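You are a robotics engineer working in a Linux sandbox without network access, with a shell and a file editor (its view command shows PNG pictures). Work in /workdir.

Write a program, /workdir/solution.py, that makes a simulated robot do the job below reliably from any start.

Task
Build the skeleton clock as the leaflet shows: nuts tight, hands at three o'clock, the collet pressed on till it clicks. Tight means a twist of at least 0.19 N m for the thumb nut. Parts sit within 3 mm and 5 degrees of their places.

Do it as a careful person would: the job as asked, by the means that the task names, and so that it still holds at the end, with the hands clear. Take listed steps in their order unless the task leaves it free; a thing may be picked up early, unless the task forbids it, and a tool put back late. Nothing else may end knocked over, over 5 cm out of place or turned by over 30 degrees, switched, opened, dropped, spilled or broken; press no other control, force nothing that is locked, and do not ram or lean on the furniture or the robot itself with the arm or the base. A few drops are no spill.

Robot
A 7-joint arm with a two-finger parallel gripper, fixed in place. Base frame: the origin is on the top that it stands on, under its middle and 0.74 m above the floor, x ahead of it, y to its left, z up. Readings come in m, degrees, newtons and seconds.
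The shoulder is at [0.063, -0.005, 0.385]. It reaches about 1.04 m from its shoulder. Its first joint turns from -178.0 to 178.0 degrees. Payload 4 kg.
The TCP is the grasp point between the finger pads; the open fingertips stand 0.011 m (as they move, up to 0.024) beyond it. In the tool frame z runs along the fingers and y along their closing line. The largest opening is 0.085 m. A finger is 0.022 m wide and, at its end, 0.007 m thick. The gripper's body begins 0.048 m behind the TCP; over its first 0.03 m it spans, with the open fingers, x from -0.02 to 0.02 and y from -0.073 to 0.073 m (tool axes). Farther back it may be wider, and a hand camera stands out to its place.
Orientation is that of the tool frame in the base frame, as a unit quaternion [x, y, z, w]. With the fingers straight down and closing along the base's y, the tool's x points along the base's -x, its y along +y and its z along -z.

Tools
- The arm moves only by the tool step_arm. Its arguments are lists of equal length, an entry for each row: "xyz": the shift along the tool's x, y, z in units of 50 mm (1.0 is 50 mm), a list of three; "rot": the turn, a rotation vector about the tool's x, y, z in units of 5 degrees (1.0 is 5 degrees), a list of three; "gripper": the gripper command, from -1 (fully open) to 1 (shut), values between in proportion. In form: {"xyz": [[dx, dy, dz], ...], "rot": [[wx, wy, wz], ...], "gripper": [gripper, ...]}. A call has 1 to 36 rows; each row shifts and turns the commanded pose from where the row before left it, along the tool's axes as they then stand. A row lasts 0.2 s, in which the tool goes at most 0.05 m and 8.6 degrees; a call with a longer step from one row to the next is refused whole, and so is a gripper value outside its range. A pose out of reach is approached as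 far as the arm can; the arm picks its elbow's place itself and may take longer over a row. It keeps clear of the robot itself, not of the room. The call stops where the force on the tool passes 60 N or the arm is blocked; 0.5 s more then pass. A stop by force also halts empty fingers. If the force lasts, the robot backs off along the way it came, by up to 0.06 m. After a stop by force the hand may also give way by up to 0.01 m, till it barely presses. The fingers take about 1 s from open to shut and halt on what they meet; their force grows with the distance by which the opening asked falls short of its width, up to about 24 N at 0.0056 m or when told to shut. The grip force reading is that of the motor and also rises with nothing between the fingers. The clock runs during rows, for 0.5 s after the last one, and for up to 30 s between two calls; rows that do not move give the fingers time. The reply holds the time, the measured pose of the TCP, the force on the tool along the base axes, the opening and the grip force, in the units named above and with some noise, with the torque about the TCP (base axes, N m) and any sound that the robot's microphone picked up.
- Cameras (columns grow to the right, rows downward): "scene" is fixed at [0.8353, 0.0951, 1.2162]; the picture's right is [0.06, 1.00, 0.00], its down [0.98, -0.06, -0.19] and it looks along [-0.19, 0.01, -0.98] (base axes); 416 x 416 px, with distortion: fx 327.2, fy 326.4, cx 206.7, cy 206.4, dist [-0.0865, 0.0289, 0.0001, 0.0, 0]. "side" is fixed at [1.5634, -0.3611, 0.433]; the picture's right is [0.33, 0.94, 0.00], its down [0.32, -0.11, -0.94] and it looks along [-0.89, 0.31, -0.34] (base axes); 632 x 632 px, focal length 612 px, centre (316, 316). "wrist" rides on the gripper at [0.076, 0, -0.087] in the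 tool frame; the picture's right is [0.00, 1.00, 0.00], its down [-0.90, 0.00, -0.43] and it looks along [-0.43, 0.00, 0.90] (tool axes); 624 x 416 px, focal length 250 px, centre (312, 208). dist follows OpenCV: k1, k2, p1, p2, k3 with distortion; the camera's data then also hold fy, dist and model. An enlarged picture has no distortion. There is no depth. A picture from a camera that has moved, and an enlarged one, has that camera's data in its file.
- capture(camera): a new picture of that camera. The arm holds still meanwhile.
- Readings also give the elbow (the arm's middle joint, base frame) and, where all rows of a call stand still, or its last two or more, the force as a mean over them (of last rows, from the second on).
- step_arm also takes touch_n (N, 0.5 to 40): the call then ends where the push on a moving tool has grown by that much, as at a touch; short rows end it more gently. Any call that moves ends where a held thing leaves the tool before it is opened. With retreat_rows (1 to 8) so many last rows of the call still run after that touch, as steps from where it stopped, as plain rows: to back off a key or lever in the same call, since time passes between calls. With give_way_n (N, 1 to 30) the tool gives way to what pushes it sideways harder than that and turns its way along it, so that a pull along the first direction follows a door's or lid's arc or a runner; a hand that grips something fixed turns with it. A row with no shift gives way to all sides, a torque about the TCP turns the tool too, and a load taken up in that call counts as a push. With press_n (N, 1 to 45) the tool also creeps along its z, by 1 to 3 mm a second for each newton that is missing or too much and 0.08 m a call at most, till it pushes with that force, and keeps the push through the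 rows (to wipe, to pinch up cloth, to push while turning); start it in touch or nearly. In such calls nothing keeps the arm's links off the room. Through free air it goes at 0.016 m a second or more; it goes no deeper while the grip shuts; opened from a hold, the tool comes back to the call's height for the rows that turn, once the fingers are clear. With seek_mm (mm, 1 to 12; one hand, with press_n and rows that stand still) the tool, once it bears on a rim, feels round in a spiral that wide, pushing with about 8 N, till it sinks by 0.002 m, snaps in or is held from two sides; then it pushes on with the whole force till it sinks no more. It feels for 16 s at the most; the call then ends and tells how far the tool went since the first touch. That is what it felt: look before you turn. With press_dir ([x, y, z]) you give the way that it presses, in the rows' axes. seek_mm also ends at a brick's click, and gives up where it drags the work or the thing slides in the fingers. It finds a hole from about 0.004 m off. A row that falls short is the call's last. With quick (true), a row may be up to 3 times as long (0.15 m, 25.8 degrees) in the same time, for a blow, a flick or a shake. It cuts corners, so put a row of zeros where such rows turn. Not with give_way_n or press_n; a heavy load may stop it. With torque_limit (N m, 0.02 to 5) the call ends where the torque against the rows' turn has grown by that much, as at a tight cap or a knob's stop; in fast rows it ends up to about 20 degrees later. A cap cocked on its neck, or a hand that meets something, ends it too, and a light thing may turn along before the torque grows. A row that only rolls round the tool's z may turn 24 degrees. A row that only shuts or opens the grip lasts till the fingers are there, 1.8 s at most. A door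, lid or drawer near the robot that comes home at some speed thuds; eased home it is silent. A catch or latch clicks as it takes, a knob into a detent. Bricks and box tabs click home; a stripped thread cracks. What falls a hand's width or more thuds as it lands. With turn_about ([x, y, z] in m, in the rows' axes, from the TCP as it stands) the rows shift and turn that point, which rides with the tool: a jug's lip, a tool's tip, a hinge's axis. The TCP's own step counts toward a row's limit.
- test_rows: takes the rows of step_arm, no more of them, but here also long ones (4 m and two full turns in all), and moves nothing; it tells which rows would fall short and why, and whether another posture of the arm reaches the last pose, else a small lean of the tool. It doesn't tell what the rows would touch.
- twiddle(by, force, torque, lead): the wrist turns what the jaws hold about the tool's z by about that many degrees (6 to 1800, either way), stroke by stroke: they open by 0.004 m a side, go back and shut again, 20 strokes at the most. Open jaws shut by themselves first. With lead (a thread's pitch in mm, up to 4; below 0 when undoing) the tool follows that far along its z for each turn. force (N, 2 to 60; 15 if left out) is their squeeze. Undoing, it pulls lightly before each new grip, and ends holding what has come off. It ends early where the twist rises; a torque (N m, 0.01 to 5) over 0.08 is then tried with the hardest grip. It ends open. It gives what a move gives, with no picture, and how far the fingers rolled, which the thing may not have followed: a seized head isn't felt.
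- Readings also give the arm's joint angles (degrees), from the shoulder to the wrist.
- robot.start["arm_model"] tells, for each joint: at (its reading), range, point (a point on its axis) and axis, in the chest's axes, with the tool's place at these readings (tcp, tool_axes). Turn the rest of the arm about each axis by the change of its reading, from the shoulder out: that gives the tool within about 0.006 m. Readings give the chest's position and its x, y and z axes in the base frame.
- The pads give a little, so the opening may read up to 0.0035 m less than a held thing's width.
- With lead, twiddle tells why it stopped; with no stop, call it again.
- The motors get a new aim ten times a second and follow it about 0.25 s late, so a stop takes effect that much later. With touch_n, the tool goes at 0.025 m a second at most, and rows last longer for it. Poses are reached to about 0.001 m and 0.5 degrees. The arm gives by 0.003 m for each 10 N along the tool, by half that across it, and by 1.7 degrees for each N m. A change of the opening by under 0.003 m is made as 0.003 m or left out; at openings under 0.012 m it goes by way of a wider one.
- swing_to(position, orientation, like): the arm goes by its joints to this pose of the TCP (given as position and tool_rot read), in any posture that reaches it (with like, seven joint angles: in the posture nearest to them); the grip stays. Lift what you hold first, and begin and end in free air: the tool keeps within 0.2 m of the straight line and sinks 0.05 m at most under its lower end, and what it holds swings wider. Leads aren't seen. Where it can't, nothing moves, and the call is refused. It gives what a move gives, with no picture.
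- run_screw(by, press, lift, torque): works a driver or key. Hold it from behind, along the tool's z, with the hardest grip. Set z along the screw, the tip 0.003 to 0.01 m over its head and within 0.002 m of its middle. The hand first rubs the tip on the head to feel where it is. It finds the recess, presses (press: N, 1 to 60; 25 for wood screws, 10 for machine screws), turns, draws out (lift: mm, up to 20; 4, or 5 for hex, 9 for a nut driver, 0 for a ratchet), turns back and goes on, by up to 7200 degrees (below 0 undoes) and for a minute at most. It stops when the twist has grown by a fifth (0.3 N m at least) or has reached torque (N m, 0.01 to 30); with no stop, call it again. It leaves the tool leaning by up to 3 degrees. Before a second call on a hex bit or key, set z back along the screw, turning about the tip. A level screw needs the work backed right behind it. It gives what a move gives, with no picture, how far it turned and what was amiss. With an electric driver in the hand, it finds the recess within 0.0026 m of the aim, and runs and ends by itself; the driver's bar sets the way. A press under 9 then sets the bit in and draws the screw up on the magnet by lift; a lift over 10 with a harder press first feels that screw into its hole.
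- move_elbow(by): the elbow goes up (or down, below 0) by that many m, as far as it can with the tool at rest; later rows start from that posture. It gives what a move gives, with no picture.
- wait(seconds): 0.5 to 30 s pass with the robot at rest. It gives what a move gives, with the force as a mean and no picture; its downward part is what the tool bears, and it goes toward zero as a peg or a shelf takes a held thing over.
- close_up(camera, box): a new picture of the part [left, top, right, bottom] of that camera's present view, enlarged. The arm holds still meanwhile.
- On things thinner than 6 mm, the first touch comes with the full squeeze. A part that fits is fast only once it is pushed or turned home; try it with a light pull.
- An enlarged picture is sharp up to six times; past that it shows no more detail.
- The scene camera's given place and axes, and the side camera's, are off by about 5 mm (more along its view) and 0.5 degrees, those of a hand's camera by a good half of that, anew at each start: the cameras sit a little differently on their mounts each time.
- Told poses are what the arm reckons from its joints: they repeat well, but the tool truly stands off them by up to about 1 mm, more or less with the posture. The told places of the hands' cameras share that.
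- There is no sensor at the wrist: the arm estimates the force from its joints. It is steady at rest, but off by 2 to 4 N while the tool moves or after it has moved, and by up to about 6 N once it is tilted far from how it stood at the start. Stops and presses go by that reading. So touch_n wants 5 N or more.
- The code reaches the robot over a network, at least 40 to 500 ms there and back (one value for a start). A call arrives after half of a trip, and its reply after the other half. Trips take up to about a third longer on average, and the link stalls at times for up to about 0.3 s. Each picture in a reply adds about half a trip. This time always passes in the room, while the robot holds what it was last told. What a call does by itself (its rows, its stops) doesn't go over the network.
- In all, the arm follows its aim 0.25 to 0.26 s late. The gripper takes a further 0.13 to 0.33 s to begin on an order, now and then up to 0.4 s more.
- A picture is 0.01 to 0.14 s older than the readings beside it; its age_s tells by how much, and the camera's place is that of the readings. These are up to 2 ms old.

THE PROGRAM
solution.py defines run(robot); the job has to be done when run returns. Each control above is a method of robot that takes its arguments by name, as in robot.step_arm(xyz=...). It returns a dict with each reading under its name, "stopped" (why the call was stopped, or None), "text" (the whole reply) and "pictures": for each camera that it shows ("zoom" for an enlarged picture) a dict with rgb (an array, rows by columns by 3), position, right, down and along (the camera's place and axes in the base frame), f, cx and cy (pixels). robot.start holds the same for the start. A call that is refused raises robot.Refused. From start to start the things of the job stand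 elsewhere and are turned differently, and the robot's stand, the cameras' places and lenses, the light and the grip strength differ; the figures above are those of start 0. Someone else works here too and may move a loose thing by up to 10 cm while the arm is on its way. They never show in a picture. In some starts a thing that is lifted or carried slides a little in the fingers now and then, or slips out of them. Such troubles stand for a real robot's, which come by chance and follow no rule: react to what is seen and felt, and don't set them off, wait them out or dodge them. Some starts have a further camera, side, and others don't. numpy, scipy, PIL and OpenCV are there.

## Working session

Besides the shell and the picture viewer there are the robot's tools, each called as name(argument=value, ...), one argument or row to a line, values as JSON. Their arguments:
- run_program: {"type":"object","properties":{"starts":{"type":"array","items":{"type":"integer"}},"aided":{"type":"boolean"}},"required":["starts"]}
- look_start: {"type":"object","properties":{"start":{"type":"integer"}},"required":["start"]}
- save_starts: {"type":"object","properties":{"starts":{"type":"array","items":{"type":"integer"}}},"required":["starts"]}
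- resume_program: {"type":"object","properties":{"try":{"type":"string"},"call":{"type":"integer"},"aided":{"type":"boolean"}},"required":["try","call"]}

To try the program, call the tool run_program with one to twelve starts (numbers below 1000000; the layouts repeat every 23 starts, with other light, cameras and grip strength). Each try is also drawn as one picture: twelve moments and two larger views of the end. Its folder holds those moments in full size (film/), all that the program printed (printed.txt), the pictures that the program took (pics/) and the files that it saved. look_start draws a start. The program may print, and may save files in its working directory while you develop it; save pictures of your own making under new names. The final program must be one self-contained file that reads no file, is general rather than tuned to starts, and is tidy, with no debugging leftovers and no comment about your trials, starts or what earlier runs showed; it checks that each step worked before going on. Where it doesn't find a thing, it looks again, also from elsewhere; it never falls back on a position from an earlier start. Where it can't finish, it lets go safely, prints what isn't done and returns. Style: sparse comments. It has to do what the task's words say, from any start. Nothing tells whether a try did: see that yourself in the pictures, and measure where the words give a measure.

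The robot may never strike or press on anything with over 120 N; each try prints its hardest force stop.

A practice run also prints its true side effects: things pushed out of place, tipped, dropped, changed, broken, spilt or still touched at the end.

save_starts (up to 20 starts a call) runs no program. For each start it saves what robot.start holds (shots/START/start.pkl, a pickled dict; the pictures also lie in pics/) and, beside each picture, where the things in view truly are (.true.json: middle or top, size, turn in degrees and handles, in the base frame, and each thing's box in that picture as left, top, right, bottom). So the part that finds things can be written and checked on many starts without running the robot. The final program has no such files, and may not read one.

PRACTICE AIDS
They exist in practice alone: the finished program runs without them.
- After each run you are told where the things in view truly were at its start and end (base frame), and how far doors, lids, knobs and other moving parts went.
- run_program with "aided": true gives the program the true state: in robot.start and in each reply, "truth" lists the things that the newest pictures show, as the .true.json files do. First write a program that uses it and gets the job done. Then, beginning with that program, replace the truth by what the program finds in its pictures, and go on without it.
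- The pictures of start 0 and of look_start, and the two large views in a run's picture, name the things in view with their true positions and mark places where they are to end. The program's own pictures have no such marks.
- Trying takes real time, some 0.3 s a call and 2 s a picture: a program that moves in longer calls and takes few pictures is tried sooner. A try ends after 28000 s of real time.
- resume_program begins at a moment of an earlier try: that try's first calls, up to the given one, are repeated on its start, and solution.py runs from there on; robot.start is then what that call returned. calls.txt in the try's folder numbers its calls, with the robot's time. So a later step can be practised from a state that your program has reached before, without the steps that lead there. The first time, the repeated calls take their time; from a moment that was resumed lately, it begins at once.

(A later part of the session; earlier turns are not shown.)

```bash
cd /workdir; ls; ls src dev; wc -l src/*; cat src/a_shapes.py
```

```text
dev
pics
runs
shots
solution.py
src
start0
tmp
dev:
base0.py
build.sh
lib.py
m1.py
m2.py
m3.py
m4.py
m5.py
mont.py
opt.json
s1.py
see.py
t1.py
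t2.py
t3.py
t4.py
t5.py
t6.py
t7.py
tail.py
tr.sh
tune.py
v0.py

src:
a_shapes.py
b_vision.py
c_arm.py
d_plan.py
e_job.py
z_run.py
  345 src/a_shapes.py
  364 src/b_vision.py
  169 src/c_arm.py
  220 src/d_plan.py
  259 src/e_job.py
    8 src/z_run.py
 1365 total
"""Builds the skeleton clock. Lengths are in mm, angles in degrees, poses are 4x4 matrices."""
from collections import Counter, namedtuple
from functools import cached_property, lru_cache, partial

import cv2
import numpy as np
from scipy.spatial.transform import Rotation

cv2.setNumThreads(1)
inv, norm = np.linalg.inv, np.linalg.norm
UP = np.array([0.0, 0.0, 1.0])


# ---------------------------------------------------------------- poses

def at(x=0.0, y=0.0, z=0.0):
    T = np.eye(4)
    T[:3, 3] = x, y, z
    return T


def frame(R, p=(0, 0, 0)):
    T = at(*p)
    T[:3, :3] = R
    return T


def hinge(i, j, angle):
    T, c, s = np.eye(4), np.cos(np.radians(angle)), np.sin(np.radians(angle))
    T[i, i], T[i, j], T[j, i], T[j, j] = c, -s, s, c
    return T


def rx(angle):
    return hinge(1, 2, angle)


def ry(angle):
    return hinge(2, 0, angle)


def rz(angle):
    return hinge(0, 1, angle)


def rotor(vector):
    return frame(Rotation.from_rotvec(vector, degrees=True).as_matrix())


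def rotvec(T):
    return Rotation.from_matrix(T[:3, :3]).as_rotvec(degrees=True)


def carry(T, points):
    return np.asarray(points) @ T[:3, :3].T + T[:3, 3]


def wrap(angle, period=360):
    return (angle + period / 2) % period - period / 2


def bearing(v):
    return np.degrees(np.arctan2(v[1], v[0]))


def lean(T):
    return np.degrees(np.arccos(np.clip(T[2, 2], -1, 1)))


def yaw(T):
    return bearing((T[0, 0] + T[1, 1], T[1, 0] - T[0, 1]))


def levelled(T):
    return at(*T[:3, 3]) @ rz(yaw(T))


def midway(A, B):
    return at(*(B[:3, 3] - A[:3, 3]) / 2) @ A @ rotor(rotvec(inv(A) @ B) / 2)


def flat(v):
    return norm(np.asarray(v)[..., :2], axis=-1)


def spaced(a, b, gap, least=1):
    n = max(least, round(norm(np.subtract(b, a)) / gap))
    return a + np.outer((np.arange(n) + 0.5) / n, np.subtract(b, a))


def circle(n):
    angles = (np.arange(n) + 0.5) * 2 * np.pi / n
    return np.c_[np.cos(angles), np.sin(angles), np.zeros(n)]


# ---------------------------------------------------------------- shapes

class Shape:
    """A body of turned and extruded pieces: its edges, its bulk and points on its skin.

    grain is the size of a pixel at which it is searched for, tint weighs log(r, g, b) so that
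    its tinted pieces stand out, and period is the turn about z after which it looks the same.
    """
    SKIN = 0.12

    def __init__(self, grain, tint, period=360, pitch=1.4):
        self.grain, self.tint, self.period, self.pitch = grain, tint, period, pitch
        self.edges, self.walls, self.cloud = np.zeros((0, 8)), np.zeros((0, 5)), np.zeros((0, 4))
        self.tubes, self.blocks = np.zeros((0, 6)), []

    def add_edges(self, points, tangents, pixels=(0, 99)):
        """pixels is the range of pixel sizes at which these edges show."""
        rows = np.c_[points, np.broadcast_to(tangents, points.shape), np.tile(pixels, (len(points), 1))]
        self.edges = np.r_[self.edges, rows]

    def add_skin(self, points, tinted):
        self.cloud = np.r_[self.cloud, np.c_[points, np.full(len(points), tinted)]]

    def lathe(self, profile, centre=(0, 0), bore=0.0, tinted=True, teeth=0.0):
        """Adds a turned piece; the profile lists (r, z) from its foot round the outside to its top."""
        e, widest = self.SKIN, max(r for r, z in profile)
        for r, z in profile:
            if r:
                ring = circle(max(12, round(2 * np.pi * r / self.pitch)))
                self.add_edges(ring * r + (*centre, z), np.cross(UP, ring), (teeth * (r == widest), r / 2.5))
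        for (r0, z0), (r1, z1) in zip(profile, profile[1:]):
            for r, z in np.r_[[(r1, z1)], spaced((r0, z0), (r1, z1), self.pitch)]:
                self.add_skin(circle(max(4, round(6 * r / self.pitch))) * r + (*centre, z), tinted)
            if z1 - z0 > 1:
                self.tubes = np.r_[self.tubes, [(*centre, bore and bore + e, min(r0, r1) - e, z0 + e, z1 - e)]]
                if not teeth:
                    heights = spaced((r0, z0), (r1, z1), self.pitch, least=3)
                    self.walls = np.r_[self.walls, [(*centre, z, r, (r1 - r0) / (z1 - z0)) for r, z in heights]]
        return self

    def block(self, outline, z0, z1):
        """Adds the bulk of a convex outline that runs anticlockwise."""
        sides = np.roll(outline, -1, 0) - outline
        out = np.c_[sides[:, 1], -sides[:, 0]] / norm(sides, axis=1)[:, None]
        normals = np.r_[np.c_[out, np.zeros(len(out))], [UP, -UP]]
        self.blocks.append((normals, np.r_[(out * outline).sum(1), z1, -z0] - self.SKIN))
        return normals[:-2, :2], (out * outline).sum(1)

    def slab(self, outline, z0, z1, tinted=True, seams=()):
        outline = np.array(outline, float)
        normals, offsets = self.block(outline, z0, z1)
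        gap = self.pitch
        for i, (a, b) in enumerate(zip(outline, np.roll(outline, -1, 0))):
            for z in (z0, z1):
                self.add_skin(np.r_[[(*a, z)], spaced((*a, z), (*b, z), gap)], tinted)
                if i not in seams:
                    self.add_edges(spaced((*a, z), (*b, z), self.pitch), (*(b - a) / norm(b - a), 0))
        grid = np.mgrid[tuple(slice(a, b, gap) for a, b in zip(outline.min(0), outline.max(0)))].reshape(2, -1).T
        grid = grid[(grid @ normals.T < offsets).all(1)]
        self.add_skin(np.c_[grid, np.full(len(grid), z1)], tinted)
        return self

    def bar(self, a, b, half, z0, z1, tinted=True, seams=(1, 3)):
        a, b = np.array(a, float), np.array(b, float)
        side = np.array([b[1] - a[1], a[0] - b[0]]) * half / norm(b - a)
        return self.slab([a + side, b + side, b - side, a - side], z0, z1, tinted, seams)

    def finish(self):
        """Drops the edges that are buried where two pieces join."""
        P, e = self.edges[:, :3], 3 * self.SKIN
        x, y, inner, outer, z0, z1 = self.tubes.T
        r = np.hypot(P[:, :1] - x, P[:, 1:2] - y)
        level = (P[:, 2:] > z0 - e) & (P[:, 2:] < z1 + e)
        joined = (level & (r > inner + e) & (r < outer - e) & (r > 0.8 * outer)).any(1)
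        for normals, offsets in self.blocks:
            slack = P @ normals.T - offsets
            joined |= (slack[:, :-2] < -e).all(1) & (slack[:, -2:] < e).all(1) & ~self.in_bore(r, level)
        self.edges = self.edges[~joined]
        low, high = self.cloud[:, :3].min(0), self.cloud[:, :3].max(0)
        self.middle, self.painted = (low + high) / 2, self.cloud[self.cloud[:, 3] > 0, :3]
        self.radius = norm(self.cloud[:, :3] - self.middle, axis=1).max()
        return self

    def in_bore(self, r, level):
        return (level & (self.tubes[:, 2] > 0) & (r < self.tubes[:, 2] + 1.2)).any(1)

    def outline(self, eye, pixel):
        """The points and tangents of the edges and silhouettes that show from eye at that pixel size."""
        stride = max(1, round(1.6 * pixel / self.pitch))
        walls = self.walls[self.walls[:, 3] > 2.5 * pixel][::stride]
        edges = self.edges[(self.edges[:, 6] <= pixel) & (pixel < self.edges[:, 7])][::stride]
        x, y, z, r, slope = walls.T
        cosine = (r + slope * (eye[2] - z)) / np.hypot(eye[0] - x, eye[1] - y)
        spread, toward = np.arccos(np.clip(cosine, -1, 1)), np.arctan2(eye[1] - y, eye[0] - x)
        keep = np.tile(np.abs(cosine) < 0.97, 2)
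        angle = np.r_[toward + spread, toward - spread][keep]
        x, y, z, r, slope = np.tile(walls, (2, 1))[keep].T
        rim = np.c_[x + r * np.cos(angle), y + r * np.sin(angle), z]
        along = np.cross(np.c_[np.cos(angle), np.sin(angle), -slope], rim - eye)
        points = np.r_[edges[:, :3], rim]
        tangents = np.r_[edges[:, 3:6], along / norm(along, axis=1)[:, None]]
        shown = ~self.hides(points, eye, pixel)
        return points[shown], tangents[shown]

    def hides(self, P, eye, pixel=0.0):
        D = eye - P + 1e-9
        x, y, inner, outer, z0, z1 = self.tubes[self.tubes[:, 3] > 2 * pixel].T
        qx, qy, dx, dy = P[:, :1] - x, P[:, 1:2] - y, D[:, :1], D[:, 1:2]
        a, b, c = dx * dx + dy * dy, qx * dx + qy * dy, qx * qx + qy * qy
        root = np.sqrt(np.maximum(b * b - a * (c - outer ** 2), 0))
        t0, t1 = (z0 - P[:, 2:]) / D[:, 2:], (z1 - P[:, 2:]) / D[:, 2:]
        lo = np.maximum(np.maximum(np.minimum(t0, t1), 0), (-b - root) / a)
        hi = np.minimum(np.minimum(np.maximum(t0, t1), 1), (-b + root) / a)
        hidden = ((lo < hi) & (np.maximum((a * lo + 2 * b) * lo, (a * hi + 2 * b) * hi) + c > inner ** 2)).any(1)
        for normals, offsets in self.blocks:
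            rate = normals @ D.T + 1e-12
            t = (offsets[:, None] - normals @ P.T) / rate
            hidden |= np.where(rate < 0, t, 0).max(0, initial=0) < np.where(rate > 0, t, 1).min(0, initial=1)
        return hidden


# ---------------------------------------------------------------- the kit

BRASS, BLUE, GREY = (1.0, 0, -1.0), (-1.0, 0, 1.0), (2.0, -4.0, 2.0)
DARK, WHITE = (-0.55,) * 3, (0.8,) * 3
STUDS = [(-58, 90), (58, 90), (-58, -80), (58, -80)]
CENTRE, BARREL, THIRD, ESCAPE, ANCHOR, POST = (0, 0), (0, -44), (23.8, 30.6), (0, 54.8), (0, 90), (0, 140)
SLATE_TOP, PLATE_TOP, TRAY_TOP = 16.0, 68.0, 9.0


def sleeve(r, height, mouth=3.1, bevel=0.6):
    return [(mouth, 0), (r - bevel, 0), (r, bevel), (r, height - bevel), (r - bevel, height), (mouth, height)]


def washer(inner, outer, z0, z1):
    return [(inner, z0), (outer, z0), (outer, z1), (inner, z1)]


def slate_shape():
    s = Shape(7.0, DARK, pitch=2.5)
    right = [(75.5, -99.2), (75.5, 113), (33.4, 167.8), (20.6, 172.6)]
    s.slab(right + [(-x, y) for x, y in right[::-1]], 0, 15.1)
    for spot in STUDS:
        s.lathe([(2.8, 16), (2.8, 67.5)], spot, tinted=False)
        s.lathe([(2.95, 67.5), (2.95, 78), (2, 79)], spot, tinted=False)
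    for spot, top in ((CENTRE, 108), (BARREL, 77), (THIRD, 71), (ESCAPE, 71), (ANCHOR, 71), (POST, 68)):
        s.lathe([(1.95, 16), (1.95, top - 1.7), (1, top)], spot, tinted=False)
    return s.lathe([(7.3, 16), (7.3, 34), (0, 34)], POST, tinted=False).finish()


def gear_shape(inner, outer, z, tint, drum=False):
    s = Shape(1.2, tint, period=72).lathe(sleeve(6, 47), bore=2.3, tinted=False)
    s.lathe(washer(inner, outer + 0.7, z, z + 3), bore=inner, teeth=0.7)
    for angle in range(0, 360, 72):
        s.bar(*carry(rz(angle), [(6, 0, 0), (inner, 0, 0)])[:, :2], 1.8, z, z + 3)
    if drum:
        s.lathe(washer(0, 26.8, 1.3, 13.3))
    return s.finish()


def escape_shape():
    s = gear_shape(14.6, 20, 30.5, None)
    tooth = [(16, 19.5), (23, 19.6), (30, 22), (34, 19.5)]
    for angle in range(0, 360, 18):
        corners = [carry(rz(angle + a), (r, 0, 33.8)) for a, r in tooth]
        for a, b in zip(corners, corners[1:]):
            s.add_edges(spaced(a, b, s.pitch), (b - a) / norm(b - a), (0, 0.7))
    return s


def anchor_shape():
    s = Shape(1.2, BLUE).lathe(sleeve(6, 47), bore=2.3, tinted=False)
    for side in (-1, 1):
        s.bar((side * 5, -2), (side * 22.7, -8.8), 2.35, 30.5, 33.5)
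        s.bar((side * 22.7, -6.8), (side * 22.4, -21.6), 2.3, 30.5, 33.5, seams=(3,))
    return s.finish()


def hand_shape(root, wide, half, tip):
    s = Shape(1.2, BLUE).lathe(sleeve(7, 10), bore=2.3).bar((0, 6.5), (0, root + 2), 1.8, 0, 1.5)
    return s.slab([(0, root), (half, wide), (0, tip), (-half, wide)], 0, 1.5).finish()


def ring_shape():
    s = Shape(3.3, WHITE, pitch=2.0).lathe(washer(50.7, 69, 7.4, 10.5), bore=50.7)
    s.lathe(sleeve(9, 10.2), bore=2.3, tinted=False).lathe(sleeve(7.5, 10.2), BARREL, 2.3, tinted=False)
    for a, b in (((8.5, 0), (50.7, 0)), ((-8.5, 0), (-50.7, 0)), ((0, -8.5), (0, -37))):
        s.bar(a, b, 3, 7.5, 9.5, tinted=False)
    return s.finish()


def plate_shape():
    s = Shape(3.3, BRASS, pitch=2.0)
    for spot in STUDS:
        s.lathe(washer(4.1, 9, 0, 4), spot, 3.4)
    for spot in (CENTRE, BARREL, THIRD, ESCAPE, ANCHOR):
        s.lathe(washer(2.8, 8.5, 0, 4), spot, 2.6)
    a, b, c, d = STUDS
    for ends in ((a, b), (c, d), (a, c), (b, d)):
        s.bar(*ends, 5.6, 0, 4)
    return s.bar((0, -80), ANCHOR, 6, 0, 4).bar((0, 30.6), (58, 30.6), 6, 0, 4).finish()


def pillar_shape():
    half = [(4.2, 0), (7.9, 0), (7.9, 5.1), (6.4, 5.3), (6.4, 19.8), (7.9, 24)]
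    return Shape(1.0, BRASS, period=0).lathe(half + [(r, 48 - z) for r, z in half[-2::-1]], bore=3.35).finish()


def nut_shape():
    profile = [(4.1, 0), (6.7, 0), *washer(6.7, 12.4, 3, 11.1), (6.1, 11.7), (4.1, 11.7)]
    return Shape(1.0, BRASS, period=0).lathe(profile, bore=3.1).finish()


def bell_shape():
    s = Shape(1.0, None, period=0).lathe([(24, 0), (25.7, 0.5), (25.2, 5), (23, 10.5), (19, 15), (12.5, 18.5), (7, 20)])
    angles = np.radians(np.linspace(2, 74, 44))
    r, z = 25.7 * np.cos(angles) ** 0.87, 20.5 * np.sin(angles) ** 0.87
    s.edges, s.walls = s.edges[s.edges[:, 2] < 1], np.c_[0 * r, 0 * r, z, r, np.gradient(r, z)]
    return s.lathe([(7, 20), (7, 27.4), (6.35, 28), (3.25, 28)], bore=2.3).finish()


def collet_shape():
    return Shape(0.8, BRASS, period=0, pitch=1.0).lathe([(3.1, 0), (6.9, 0), (6.9, 8.2), (6.2, 11.3), (0, 12.2)]).finish()


def tray_shape():
    s = Shape(8.0, GREY, period=180, pitch=4.0)
    return s.slab([(137, -160), (137, 160), (-137, 160), (-137, -160)], 0, TRAY_TOP).finish()


def leaflet_shape():
    s = Shape(12.0, WHITE, pitch=9.0)
    corners = carry(rx(60), [(-214, 0, 0), (214, 0, 0), (214, 304, 0), (-214, 304, 0)])
    for a, b in zip(corners, np.roll(corners, -1, 0)):
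        s.add_edges(spaced(a, b, s.pitch), (b - a) / norm(b - a))
    for start in np.linspace(corners[0], corners[3], 36):
        s.add_skin(np.linspace(start, start + (428, 0, 0), 50), True)
    return s.finish()


SHAPES = {
    'slate': slate_shape(), 'leaflet': leaflet_shape(), 'tray': tray_shape(),
    'plate': plate_shape(), 'ring': ring_shape(),
    'barrel': gear_shape(29.5, 35, 13.8, BRASS, drum=True), 'copper gear': gear_shape(24.5, 30, 20.5, BRASS),
    'brass gear': gear_shape(19.5, 25, 25.5, BRASS), 'escape gear': escape_shape(),
    'anchor': anchor_shape(), 'bell': bell_shape(),
    'hour hand': hand_shape(20.9, 27, 6.5, 38), 'minute hand': hand_shape(42.8, 48.9, 3.9, 60),
    'pillar': pillar_shape(), 'nut': nut_shape(), 'collet': collet_shape(),
    'peg': Shape(0.6, None, period=0, pitch=0.7).lathe([(1.9, 0), (1.9, 12.5), (1, 14)]).finish(),
}
```

```bash
cd /workdir; cat src/b_vision.py
```

```text
# ---------------------------------------------------------------- seeing

class Picture:
    """A picture with its camera; blockers are the (shape, pose) pairs known to stand in view."""

    def __init__(self, rgb, f, centre, T, blockers=()):
        self.rgb, self.f, self.centre, self.T, self.blockers = rgb, f, np.array(centre, float), T, list(blockers)
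        self.sizes, self.tints, self.claimed = {}, {}, np.zeros(rgb.shape[:2], bool)

    @classmethod
    def taken(cls, shot):
        u, _, v = np.linalg.svd(np.array([shot['right'], shot['down'], shot['along']]).T)
        T = frame(u @ v, 1000 * np.array(shot['position']))
        return cls(shot['rgb'], shot['f'], (shot['cx'] - 0.5, shot['cy'] - 0.5), T)

    def project(self, points):
        q = (np.asarray(points) - self.T[:3, 3]) @ self.T[:3, :3]
        return q[..., :2] / np.maximum(q[..., 2:], 1) * self.f + self.centre

    def depth(self, points):
        return (np.asarray(points) - self.T[:3, 3]) @ self.T[:3, 2]

    def meet(self, uv, height):
        """Where a pixel's ray comes down to that height."""
        ray = self.T[:3, :3] @ (*(uv - self.centre) / self.f, 1)
        return self.T[:3, 3] + ray * (height - self.T[2, 3]) / min(ray[2], -0.05)

    def value(self, image, points):
        uv = self.project(points)
        u, v = np.round(uv * self.shows(uv)[:, None]).astype(int).T
        return image[v, u] * self.shows(uv)

    def copy(self):
        return Picture(self.rgb, self.f, self.centre, self.T, self.blockers)

    def shows(self, uv, rim=3):
        return ((uv >= rim) & (uv < np.array(self.rgb.shape[1::-1]) - rim - 1)).all(-1)

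    def scaled(self, point, grain):
        """The picture shrunk so that a pixel is about grain wide at point."""
        k = min(0, round(3 * np.log2(max(self.depth(point), 30) / self.f / grain)))
        if k not in self.sizes:
            scale = 2 ** (k / 3)
            rgb = cv2.resize(self.rgb, None, fx=scale, fy=scale, interpolation=cv2.INTER_AREA)
            self.sizes[k] = Picture(rgb, self.f * scale, (self.centre + 0.5) * scale - 0.5, self.T)
            self.sizes[k].blank(self.claimed)
        self.sizes[k].T, self.sizes[k].blockers = self.T, self.blockers
        return self.sizes[k]

    def blank(self, mask):
        if mask.any():
            self.claimed |= cv2.resize(np.uint8(mask), self.rgb.shape[1::-1], interpolation=cv2.INTER_NEAREST) > 0
            for view in self.sizes.values():
                view.blank(self.claimed)

    def claim(self, shape, T):
        """Takes the pixels of a thing that is found out of later searches."""
        view = self.scaled(carry(T, shape.middle), shape.pitch * 0.7)
        self.blank(cv2.dilate(view.stencil(carry(T, shape.cloud[:, :3])), np.ones((5, 5), np.uint8)))

    @cached_property
    def tone(self):
        """Colours with the shadows lifted and the hues weighed up."""
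        tone = cv2.GaussianBlur(16 * np.sqrt(self.rgb + np.float32(10)), (0, 0), 0.8)
        return (1.22 * tone - 0.64 * tone.mean(2, keepdims=True)).astype(np.float32)

    @cached_property
    def field(self):
        """The doubled direction of the edge at each pixel, of length 1 where it is plain."""
        gx, gy = cv2.Sobel(self.tone, -1, 1, 0, scale=1 / 8), cv2.Sobel(self.tone, -1, 0, 1, scale=1 / 8)
        xx, yy, xy = (gx * gx).sum(2), (gy * gy).sum(2), (gx * gy).sum(2)
        return cv2.GaussianBlur(np.dstack([xx - yy, 2 * xy]) / (xx + yy + 4)[..., None], (0, 0), 0.9)

    def tinted(self, tint):
        if tint not in self.tints:
            level = np.log(self.rgb + np.float32(8)) @ np.float32(tint)
            usual = np.median(level[::4, ::4][~self.claimed[::4, ::4]] if not self.claimed[::4, ::4].all() else level)
            hued = tint in (BRASS, BLUE)
            self.tints[tint] = np.clip((level - np.clip(usual, -0.2, 0.2) - 0.2) / 0.45, 0, 1) if hued else level - usual
        return self.tints[tint]

    def outline(self, shape, T):
        """The shape's visible edge points, with their pixels and their normals in the picture."""
        eye = self.T[:3, 3]
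        points, tangents = shape.outline(carry(inv(T), eye), self.depth(T[:3, 3]) / self.f)
        points = carry(T, points)
        uv = self.project(points)
        step = self.project(points + 0.1 * tangents @ T[:3, :3].T) - uv
        length = norm(step, axis=1)
        keep = self.shows(uv) & (length * self.depth(points) > 0.025 * self.f)
        for other, where in self.blockers:
            if other is not shape or not np.allclose(where, T, atol=8):
                keep[keep] = ~other.hides(carry(inv(where), points[keep]), carry(inv(where), eye))
        return points[keep], uv[keep], step[keep, ::-1] * (-1, 1) / length[keep, None]

    def nearest_edges(self, uv, normals, spread):
        """For each point, the distance along its normal to the likeliest edge, and a weight."""
        reach = np.arange(-int(3 * spread) - 3, int(3 * spread) + 4)
        line = uv[:, None] + reach[:, None] * normals[:, None]
        aside = normals[:, None, ::-1] * (1, -1)
        profile = sum(cv2.remap(self.tone, np.float32(line + k * aside), None, cv2.INTER_LINEAR,
                                borderMode=cv2.BORDER_REPLICATE) for k in (-1.5, 0, 1.5)) / 3
        slope = norm(profile[:, 2:] - profile[:, :-2], axis=2) / 2
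        a, b, c = slope[:, :-2], slope[:, 1:-1], slope[:, 2:]
        peak = (b >= a) & (b > c)
        offset = reach[2:-2] + peak * 0.5 * (a - c) / np.minimum(a - 2 * b + c, -1e-6)
        weight = peak * b * b / (b * b + 4) * np.exp(-0.5 * (offset / spread) ** 2)
        best = np.arange(len(uv)), weight.argmax(1)
        return offset[best], weight[best]

    def stencil(self, points, corner=(0, 0), size=None):
        """The pixels that these skin points cover, in a window of the picture."""
        mask = np.zeros(size or self.rgb.shape[:2], np.uint8)
        u, v = np.round(self.project(points) - corner).astype(int).T
        inside = (u >= 0) & (v >= 0) & (u < mask.shape[1]) & (v < mask.shape[0])
        mask[v[inside], u[inside]] = 1
        return cv2.morphologyEx(mask, cv2.MORPH_CLOSE, np.ones((3, 3), np.uint8))


def window(image, corner, size):
    (u, v), (h, w) = corner, size
    part = np.zeros((h, w, *image.shape[2:]), image.dtype)
    seen = image[max(v, 0):max(v + h, 0), max(u, 0):max(u + w, 0)]
    part[max(-v, 0):max(-v, 0) + seen.shape[0], max(-u, 0):max(-u, 0) + seen.shape[1]] = seen
    return part


def likeness(view, shape, T, slide):
    """How well the picture shows the shape at T, for each shift of up to slide pixels."""
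    points, uv, normals = view.outline(shape, T)
    if len(points) < 12:
        return np.zeros((2 * slide + 1, 2 * slide + 1))
    corner = np.floor(uv.min(0)).astype(int) - 5
    size = tuple(np.ceil(uv.max(0) - corner).astype(int)[::-1] + 6)
    area = corner - slide, np.add(size, 2 * slide)
    pattern = np.zeros((*size, 2), np.float32)
    u, v = np.round(uv - corner).astype(int).T
    pattern[v, u] = np.c_[normals[:, 0] ** 2 - normals[:, 1] ** 2, 2 * normals.prod(1)]
    pattern /= max(pattern.any(2).sum(), 25)
    free = ~window(view.claimed, *area)
    edges = cv2.matchTemplate(window(view.field, *area) * free[..., None], pattern, cv2.TM_CCORR)
    if shape.tint is None:
        return 1.3 * edges
    inside = view.stencil(carry(T, shape.painted), corner, size)
    halo = cv2.dilate(inside, np.ones((11, 11), np.uint8)) - cv2.dilate(inside, np.ones((3, 3), np.uint8))
    pattern = np.float32(inside / max(inside.sum(), 1) - halo / max(halo.sum(), 1))
    contrast = cv2.matchTemplate(window(view.tinted(shape.tint), *area) * free, pattern, cv2.TM_CCORR)
    return 0.9 * edges + 0.5 * np.clip(contrast, -1, 1)


def search(picture, shape, poses, reach, coarse=1.0):
    """Slides each pose up to reach across the table; gives (score, pose), best first."""
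    found = []
    for T in poses:
        middle = carry(T, shape.middle)
        view = picture.scaled(middle, shape.grain * coarse)
        slide = int(reach * view.f / max(view.depth(middle), 30)) + 1
        scores = likeness(view, shape, T, slide)
        v, u = np.unravel_index(scores.argmax(), scores.shape)
        moved = view.meet(view.project(middle) + (u - slide, v - slide), middle[2])
        found.append((float(scores[v, u]), at(*moved - middle) @ T))
    return sorted(found, key=lambda pair: -pair[0])


def rate(pictures, shape, T):
    views = [picture.scaled(carry(T, shape.middle), shape.grain * 0.5) for picture in pictures]
    return float(np.mean([likeness(view, shape, T, 0).max() for view in views]))


def freedom(shifts, turns, T=np.eye(4)):
    """The motions that a fit may make, by their likely sizes along and about the axes of T."""
    return np.kron(np.eye(2), T[:3, :3]) * np.r_[shifts, np.radians(turns)]


FLAT = freedom((10, 10, 0.01), (0.001, 0.001, 8))
UPRIGHT = freedom((10, 10, 6), (0.05, 0.05, 8))
TIPPED = freedom((10, 10, 0.01), (15, 15, 15))
LOOSE = freedom((10, 10, 8), (15, 15, 15))


def fit(pictures, shape, T, free, first=None, last=0.25, mount=None):
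    """Draws the shape's edges onto those in the pictures, at pixel sizes from first down to last.
    With mount, the freedom of the camera on its mount, the pictures' cameras are corrected too."""
    first = first or shape.grain
    last = min(first, max(last, min(picture.depth(T[:3, 3]) / picture.f for picture in pictures)))
    basis = np.zeros((12, 12))
    basis[:6, :6], basis[6:, 6:] = free, 0 if mount is None else mount
    total = np.zeros(12)
    for pixel in np.geomspace(first, last, 1 + int(np.ceil(np.log2(first / last) - 0.2))):
        for spread in (2.0, 1.3, 1.0):
            middle = carry(T, shape.middle)
            H, b = np.eye(12), -total
            for picture in pictures:
                view = picture.scaled(middle, pixel)
                points, uv, normals = view.outline(shape, T)
                if len(points):
                    offset, weight = view.nearest_edges(uv, normals, spread)
                    R, eye = view.T[:3, :3], view.T[:3, 3]
                    g = np.c_[normals * view.f, -(normals * (uv - view.centre)).sum(1)] @ R.T / view.depth(points)[:, None]
                    J = np.c_[g, np.cross(points - middle, g), -g @ R, -np.cross(points - eye, g) @ R] @ basis
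                    weight = weight / (3 * spread ** 2)
                    H, b = H + J.T @ (J * weight[:, None]), b + J.T @ (weight * offset)
            x = np.linalg.solve(H, b)
            total, step = total + x, basis @ x
            T = at(*middle + step[:3]) @ rotor(np.degrees(step[3:6])) @ at(*-middle) @ T
            if mount is not None:
                for picture in pictures:
                    picture.T = picture.T @ at(*step[6:9]) @ rotor(np.degrees(step[9:]))
    return T


def spins(shape, coarse):
    step = np.degrees(2.5 * shape.grain * coarse / shape.radius)
    return np.arange(0, shape.period, step) if shape.period else [0]


def standing(shape, spot, coarse=1.0):
    """Upright poses at every turn that looks different, with the middle over spot."""
    return [at(*spot) @ rz(a) @ at(*-shape.middle * (1, 1, 0)) for a in spins(shape, coarse)]


@lru_cache(maxsize=None)
def low_attitudes(shape, coarse):
    poses = []
    for tilt in range(15, 181, 15):
        for spin in spins(shape, coarse):
            T = ry(tilt) @ rz(spin) @ at(*-shape.middle)
            T = at(z=-carry(T, shape.cloud[::3, :3])[:, 2].min()) @ T
            count = max(1, round(24 * np.sin(np.radians(tilt))))
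            poses += [rz(a) @ T @ rz(-a * (shape.period < 360)) for a in np.arange(count) * 360 / count]
    heights = np.array([carry(T, shape.middle)[2] for T in poses])
    return np.array(poses)[heights < max(0.55 * shape.radius, heights.min() + 8)]


def tumbled(shape, spot, coarse=1.0):
    """Poses in the attitudes that a fallen thing may rest in."""
    return at(*spot) @ low_attitudes(shape, coarse)


def stitched(tiles):
    """One picture from enlarged parts of a fixed camera's view."""
    corners = np.array([np.round(-tile.centre) for tile in tiles]).astype(int)
    size = corners.max(0) - corners.min(0) + tiles[0].rgb.shape[1::-1]
    whole = Picture(np.zeros((size[1], size[0], 3), np.uint8), tiles[0].f, -corners.min(0), tiles[0].T)
    for tile in tiles:
        k = tile.f / whole.f
        back = np.c_[k * np.eye(2), tile.centre - k * whole.centre]
        cv2.warpAffine(tile.rgb, back, tuple(size), whole.rgb, cv2.INTER_LINEAR | cv2.WARP_INVERSE_MAP,
                       cv2.BORDER_TRANSPARENT)
    return whole


def promising(picture, shape, spot, reach):
    """Whether there is anything of the shape's colour around spot that is not yet accounted for."""
    view = picture.scaled(spot, shape.grain)
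    if view.depth(spot) < 30:
        return False
    half = int((reach + 3) * view.f / view.depth(spot)) + 1
    area = np.round(view.project(spot + shape.middle[2] * UP)).astype(int) - half, (2 * half, 2 * half)
    if shape.tint is None:
        marks = norm(window(view.field, *area), axis=2) > 0.5
    else:
        marks = window(view.tinted(shape.tint), *area) > (0.8 if shape.tint in (BRASS, BLUE) else 0.3)
    return (marks & ~window(view.claimed, *area)).sum() > 30


def plain(name):
    """The score from which a thing of this kind counts as seen."""
    return 0.6 if SHAPES[name].tint else 0.33


def discover(picture, names, centre, radius, surplus, fallen=False):
    """Finds things of these kinds within radius of centre, the plainest first: (score, name, pose)."""
    def best_in(name, spot, reach):
        shape, spot, rated = SHAPES[name], np.array(spot), [(0, None)]
        if not promising(picture, shape, spot, reach):
            return rated[0]
        poses = standing(shape, spot)
        if name == 'leaflet':
            ray = (picture.T[:3, 3] - spot) / norm(picture.T[:3, 3] - spot)
            poses = [T for T in poses if (T @ rx(60))[:3, 2] @ ray > 0.25]
        trials = [(pair, FLAT, 1.0) for pair in search(picture, shape, poses, reach + 2)[:2]]
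        if fallen and shape.radius < 50:
            trials += [(pair, TIPPED, 1.6) for pair in search(picture, shape, tumbled(shape, spot, 1.8), reach + 2, 1.4)[:4]]
        for (score, T), free, coarse in trials:
            if score > 0.7 * plain(name):
                T = fit([picture], shape, T, free, shape.grain * coarse, shape.grain / 3)
                whole = picture.shows(picture.project(carry(T, shape.cloud[::9, :3]))).mean()
                rated.append((rate([picture], shape, T) * whole - 0.04 * (free is TIPPED), T))
        return max(rated, key=lambda pair: pair[0])

    def evidence(cell):
        return (cells[cell][0] - plain(cell[0]) - surplus) * np.sqrt(SHAPES[cell[0]].radius)

    cells, grid = {}, at(centre[0], centre[1], 7) @ rz(bearing(picture.T[:2, 0]))
    for name in sorted(set(names)):
        reach = min(int(np.clip(35 * SHAPES[name].grain, 35, 160)), int(0.2 * max(picture.depth(grid[:3, 3]), 60)))
        count = (radius + reach - 1) // (2 * reach)
        for x, y in 2 * reach * (np.indices((2 * count + 1,) * 2).reshape(2, -1).T - count):
            cell = name, tuple(carry(grid, (x, y, 0))), reach
            if np.hypot(x, y) < radius + reach:
                cells[cell] = best_in(*cell)
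    names, found = list(names), []
    while cells and evidence(max(cells, key=evidence)) > 0:
        name = max(cells, key=evidence)[0]
        score, T = cells[max(cells, key=evidence)]
        found.append((score, name, T))
        names.remove(name)
        picture.claim(SHAPES[name], T)
        for cell, (_, other) in list(cells.items()):
            if cell[0] not in names:
                del cells[cell]
            elif other is not None and flat(other[:, 3] - T[:, 3]) < SHAPES[name].radius + SHAPES[cell[0]].radius + 30:
                cells[cell] = best_in(*cell)
    return found


def upright_near(picture, shape, spot, reach):
    coarse = min(1, 2.5 / shape.grain)
    T = search(picture, shape, standing(shape, spot, coarse), reach, coarse)[0][1]
    return fit([picture], shape, T, FLAT, shape.grain * coarse, 0.5)


def fallen_near(picture, shape, spot, reach):
    """The few likeliest poses of a thing that has fallen over near spot."""
    poses = []
    for _, T in search(picture, shape, tumbled(shape, spot, 1.8), reach, 1.4):
        if len(poses) < 5 and all(T[:3, 2] @ other[:3, 2] < 0.9 for other in poses):
            poses.append(T)
    return [fit([picture], shape, T, TIPPED, 1.6 * shape.grain, 0.5) for T in poses]


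def triangulate(pictures, shape, T):
    """The pose near T on which views from several sides agree."""
    middle = carry(T, shape.middle)
    A, b = 0.01 * np.eye(3), 0.01 * middle
    for picture in pictures:
        eye = picture.T[:3, 3]
        ray = carry(search(picture, shape, [T], 14, 0.7)[0][1], shape.middle) - eye
        across = np.eye(3) - np.outer(ray, ray) / (ray @ ray)
        A, b = A + across, b + across @ eye
    T = fit(pictures, shape, at(*np.linalg.solve(A, b) - middle) @ T, LOOSE, 0.7 * shape.grain)
    if lean(T) < np.degrees(1.3 / shape.radius) + 1:
        T = fit(pictures, shape, levelled(T), UPRIGHT, 0.5)
    return T


def table_mask(picture, slate):
    """The pixels of the table's own colour, and those within its outline."""
    view = picture.scaled(slate[:3, 3], 5)
    colour = np.log(view.rgb + np.float32(8))
    hue = colour - colour.mean(2, keepdims=True)
    uv = view.project(carry(slate, circle(60) * (100, 165, 0) + (0, 36, 0)))
    u, v = np.round(uv[view.shows(uv)]).astype(int).T
    alike = np.uint8(norm(hue - np.median(hue[v, u], axis=0), axis=2) < 0.09)
    alike = cv2.morphologyEx(alike, cv2.MORPH_OPEN, np.ones((5, 5), np.uint8))
    _, labels, stats, _ = cv2.connectedComponentsWithStats(cv2.dilate(alike, np.ones((9, 9), np.uint8)))
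    within = np.ones_like(alike)
    if len(stats) > 1:
        hull = cv2.convexHull(cv2.findNonZero(np.uint8(labels == 1 + stats[1:, cv2.CC_STAT_AREA].argmax())))
        within = cv2.fillConvexPoly(0 * alike, hull, 1)
    return [cv2.resize(mask, picture.rgb.shape[1::-1], interpolation=cv2.INTER_NEAREST) > 0 for mask in (alike & within, within)]
```

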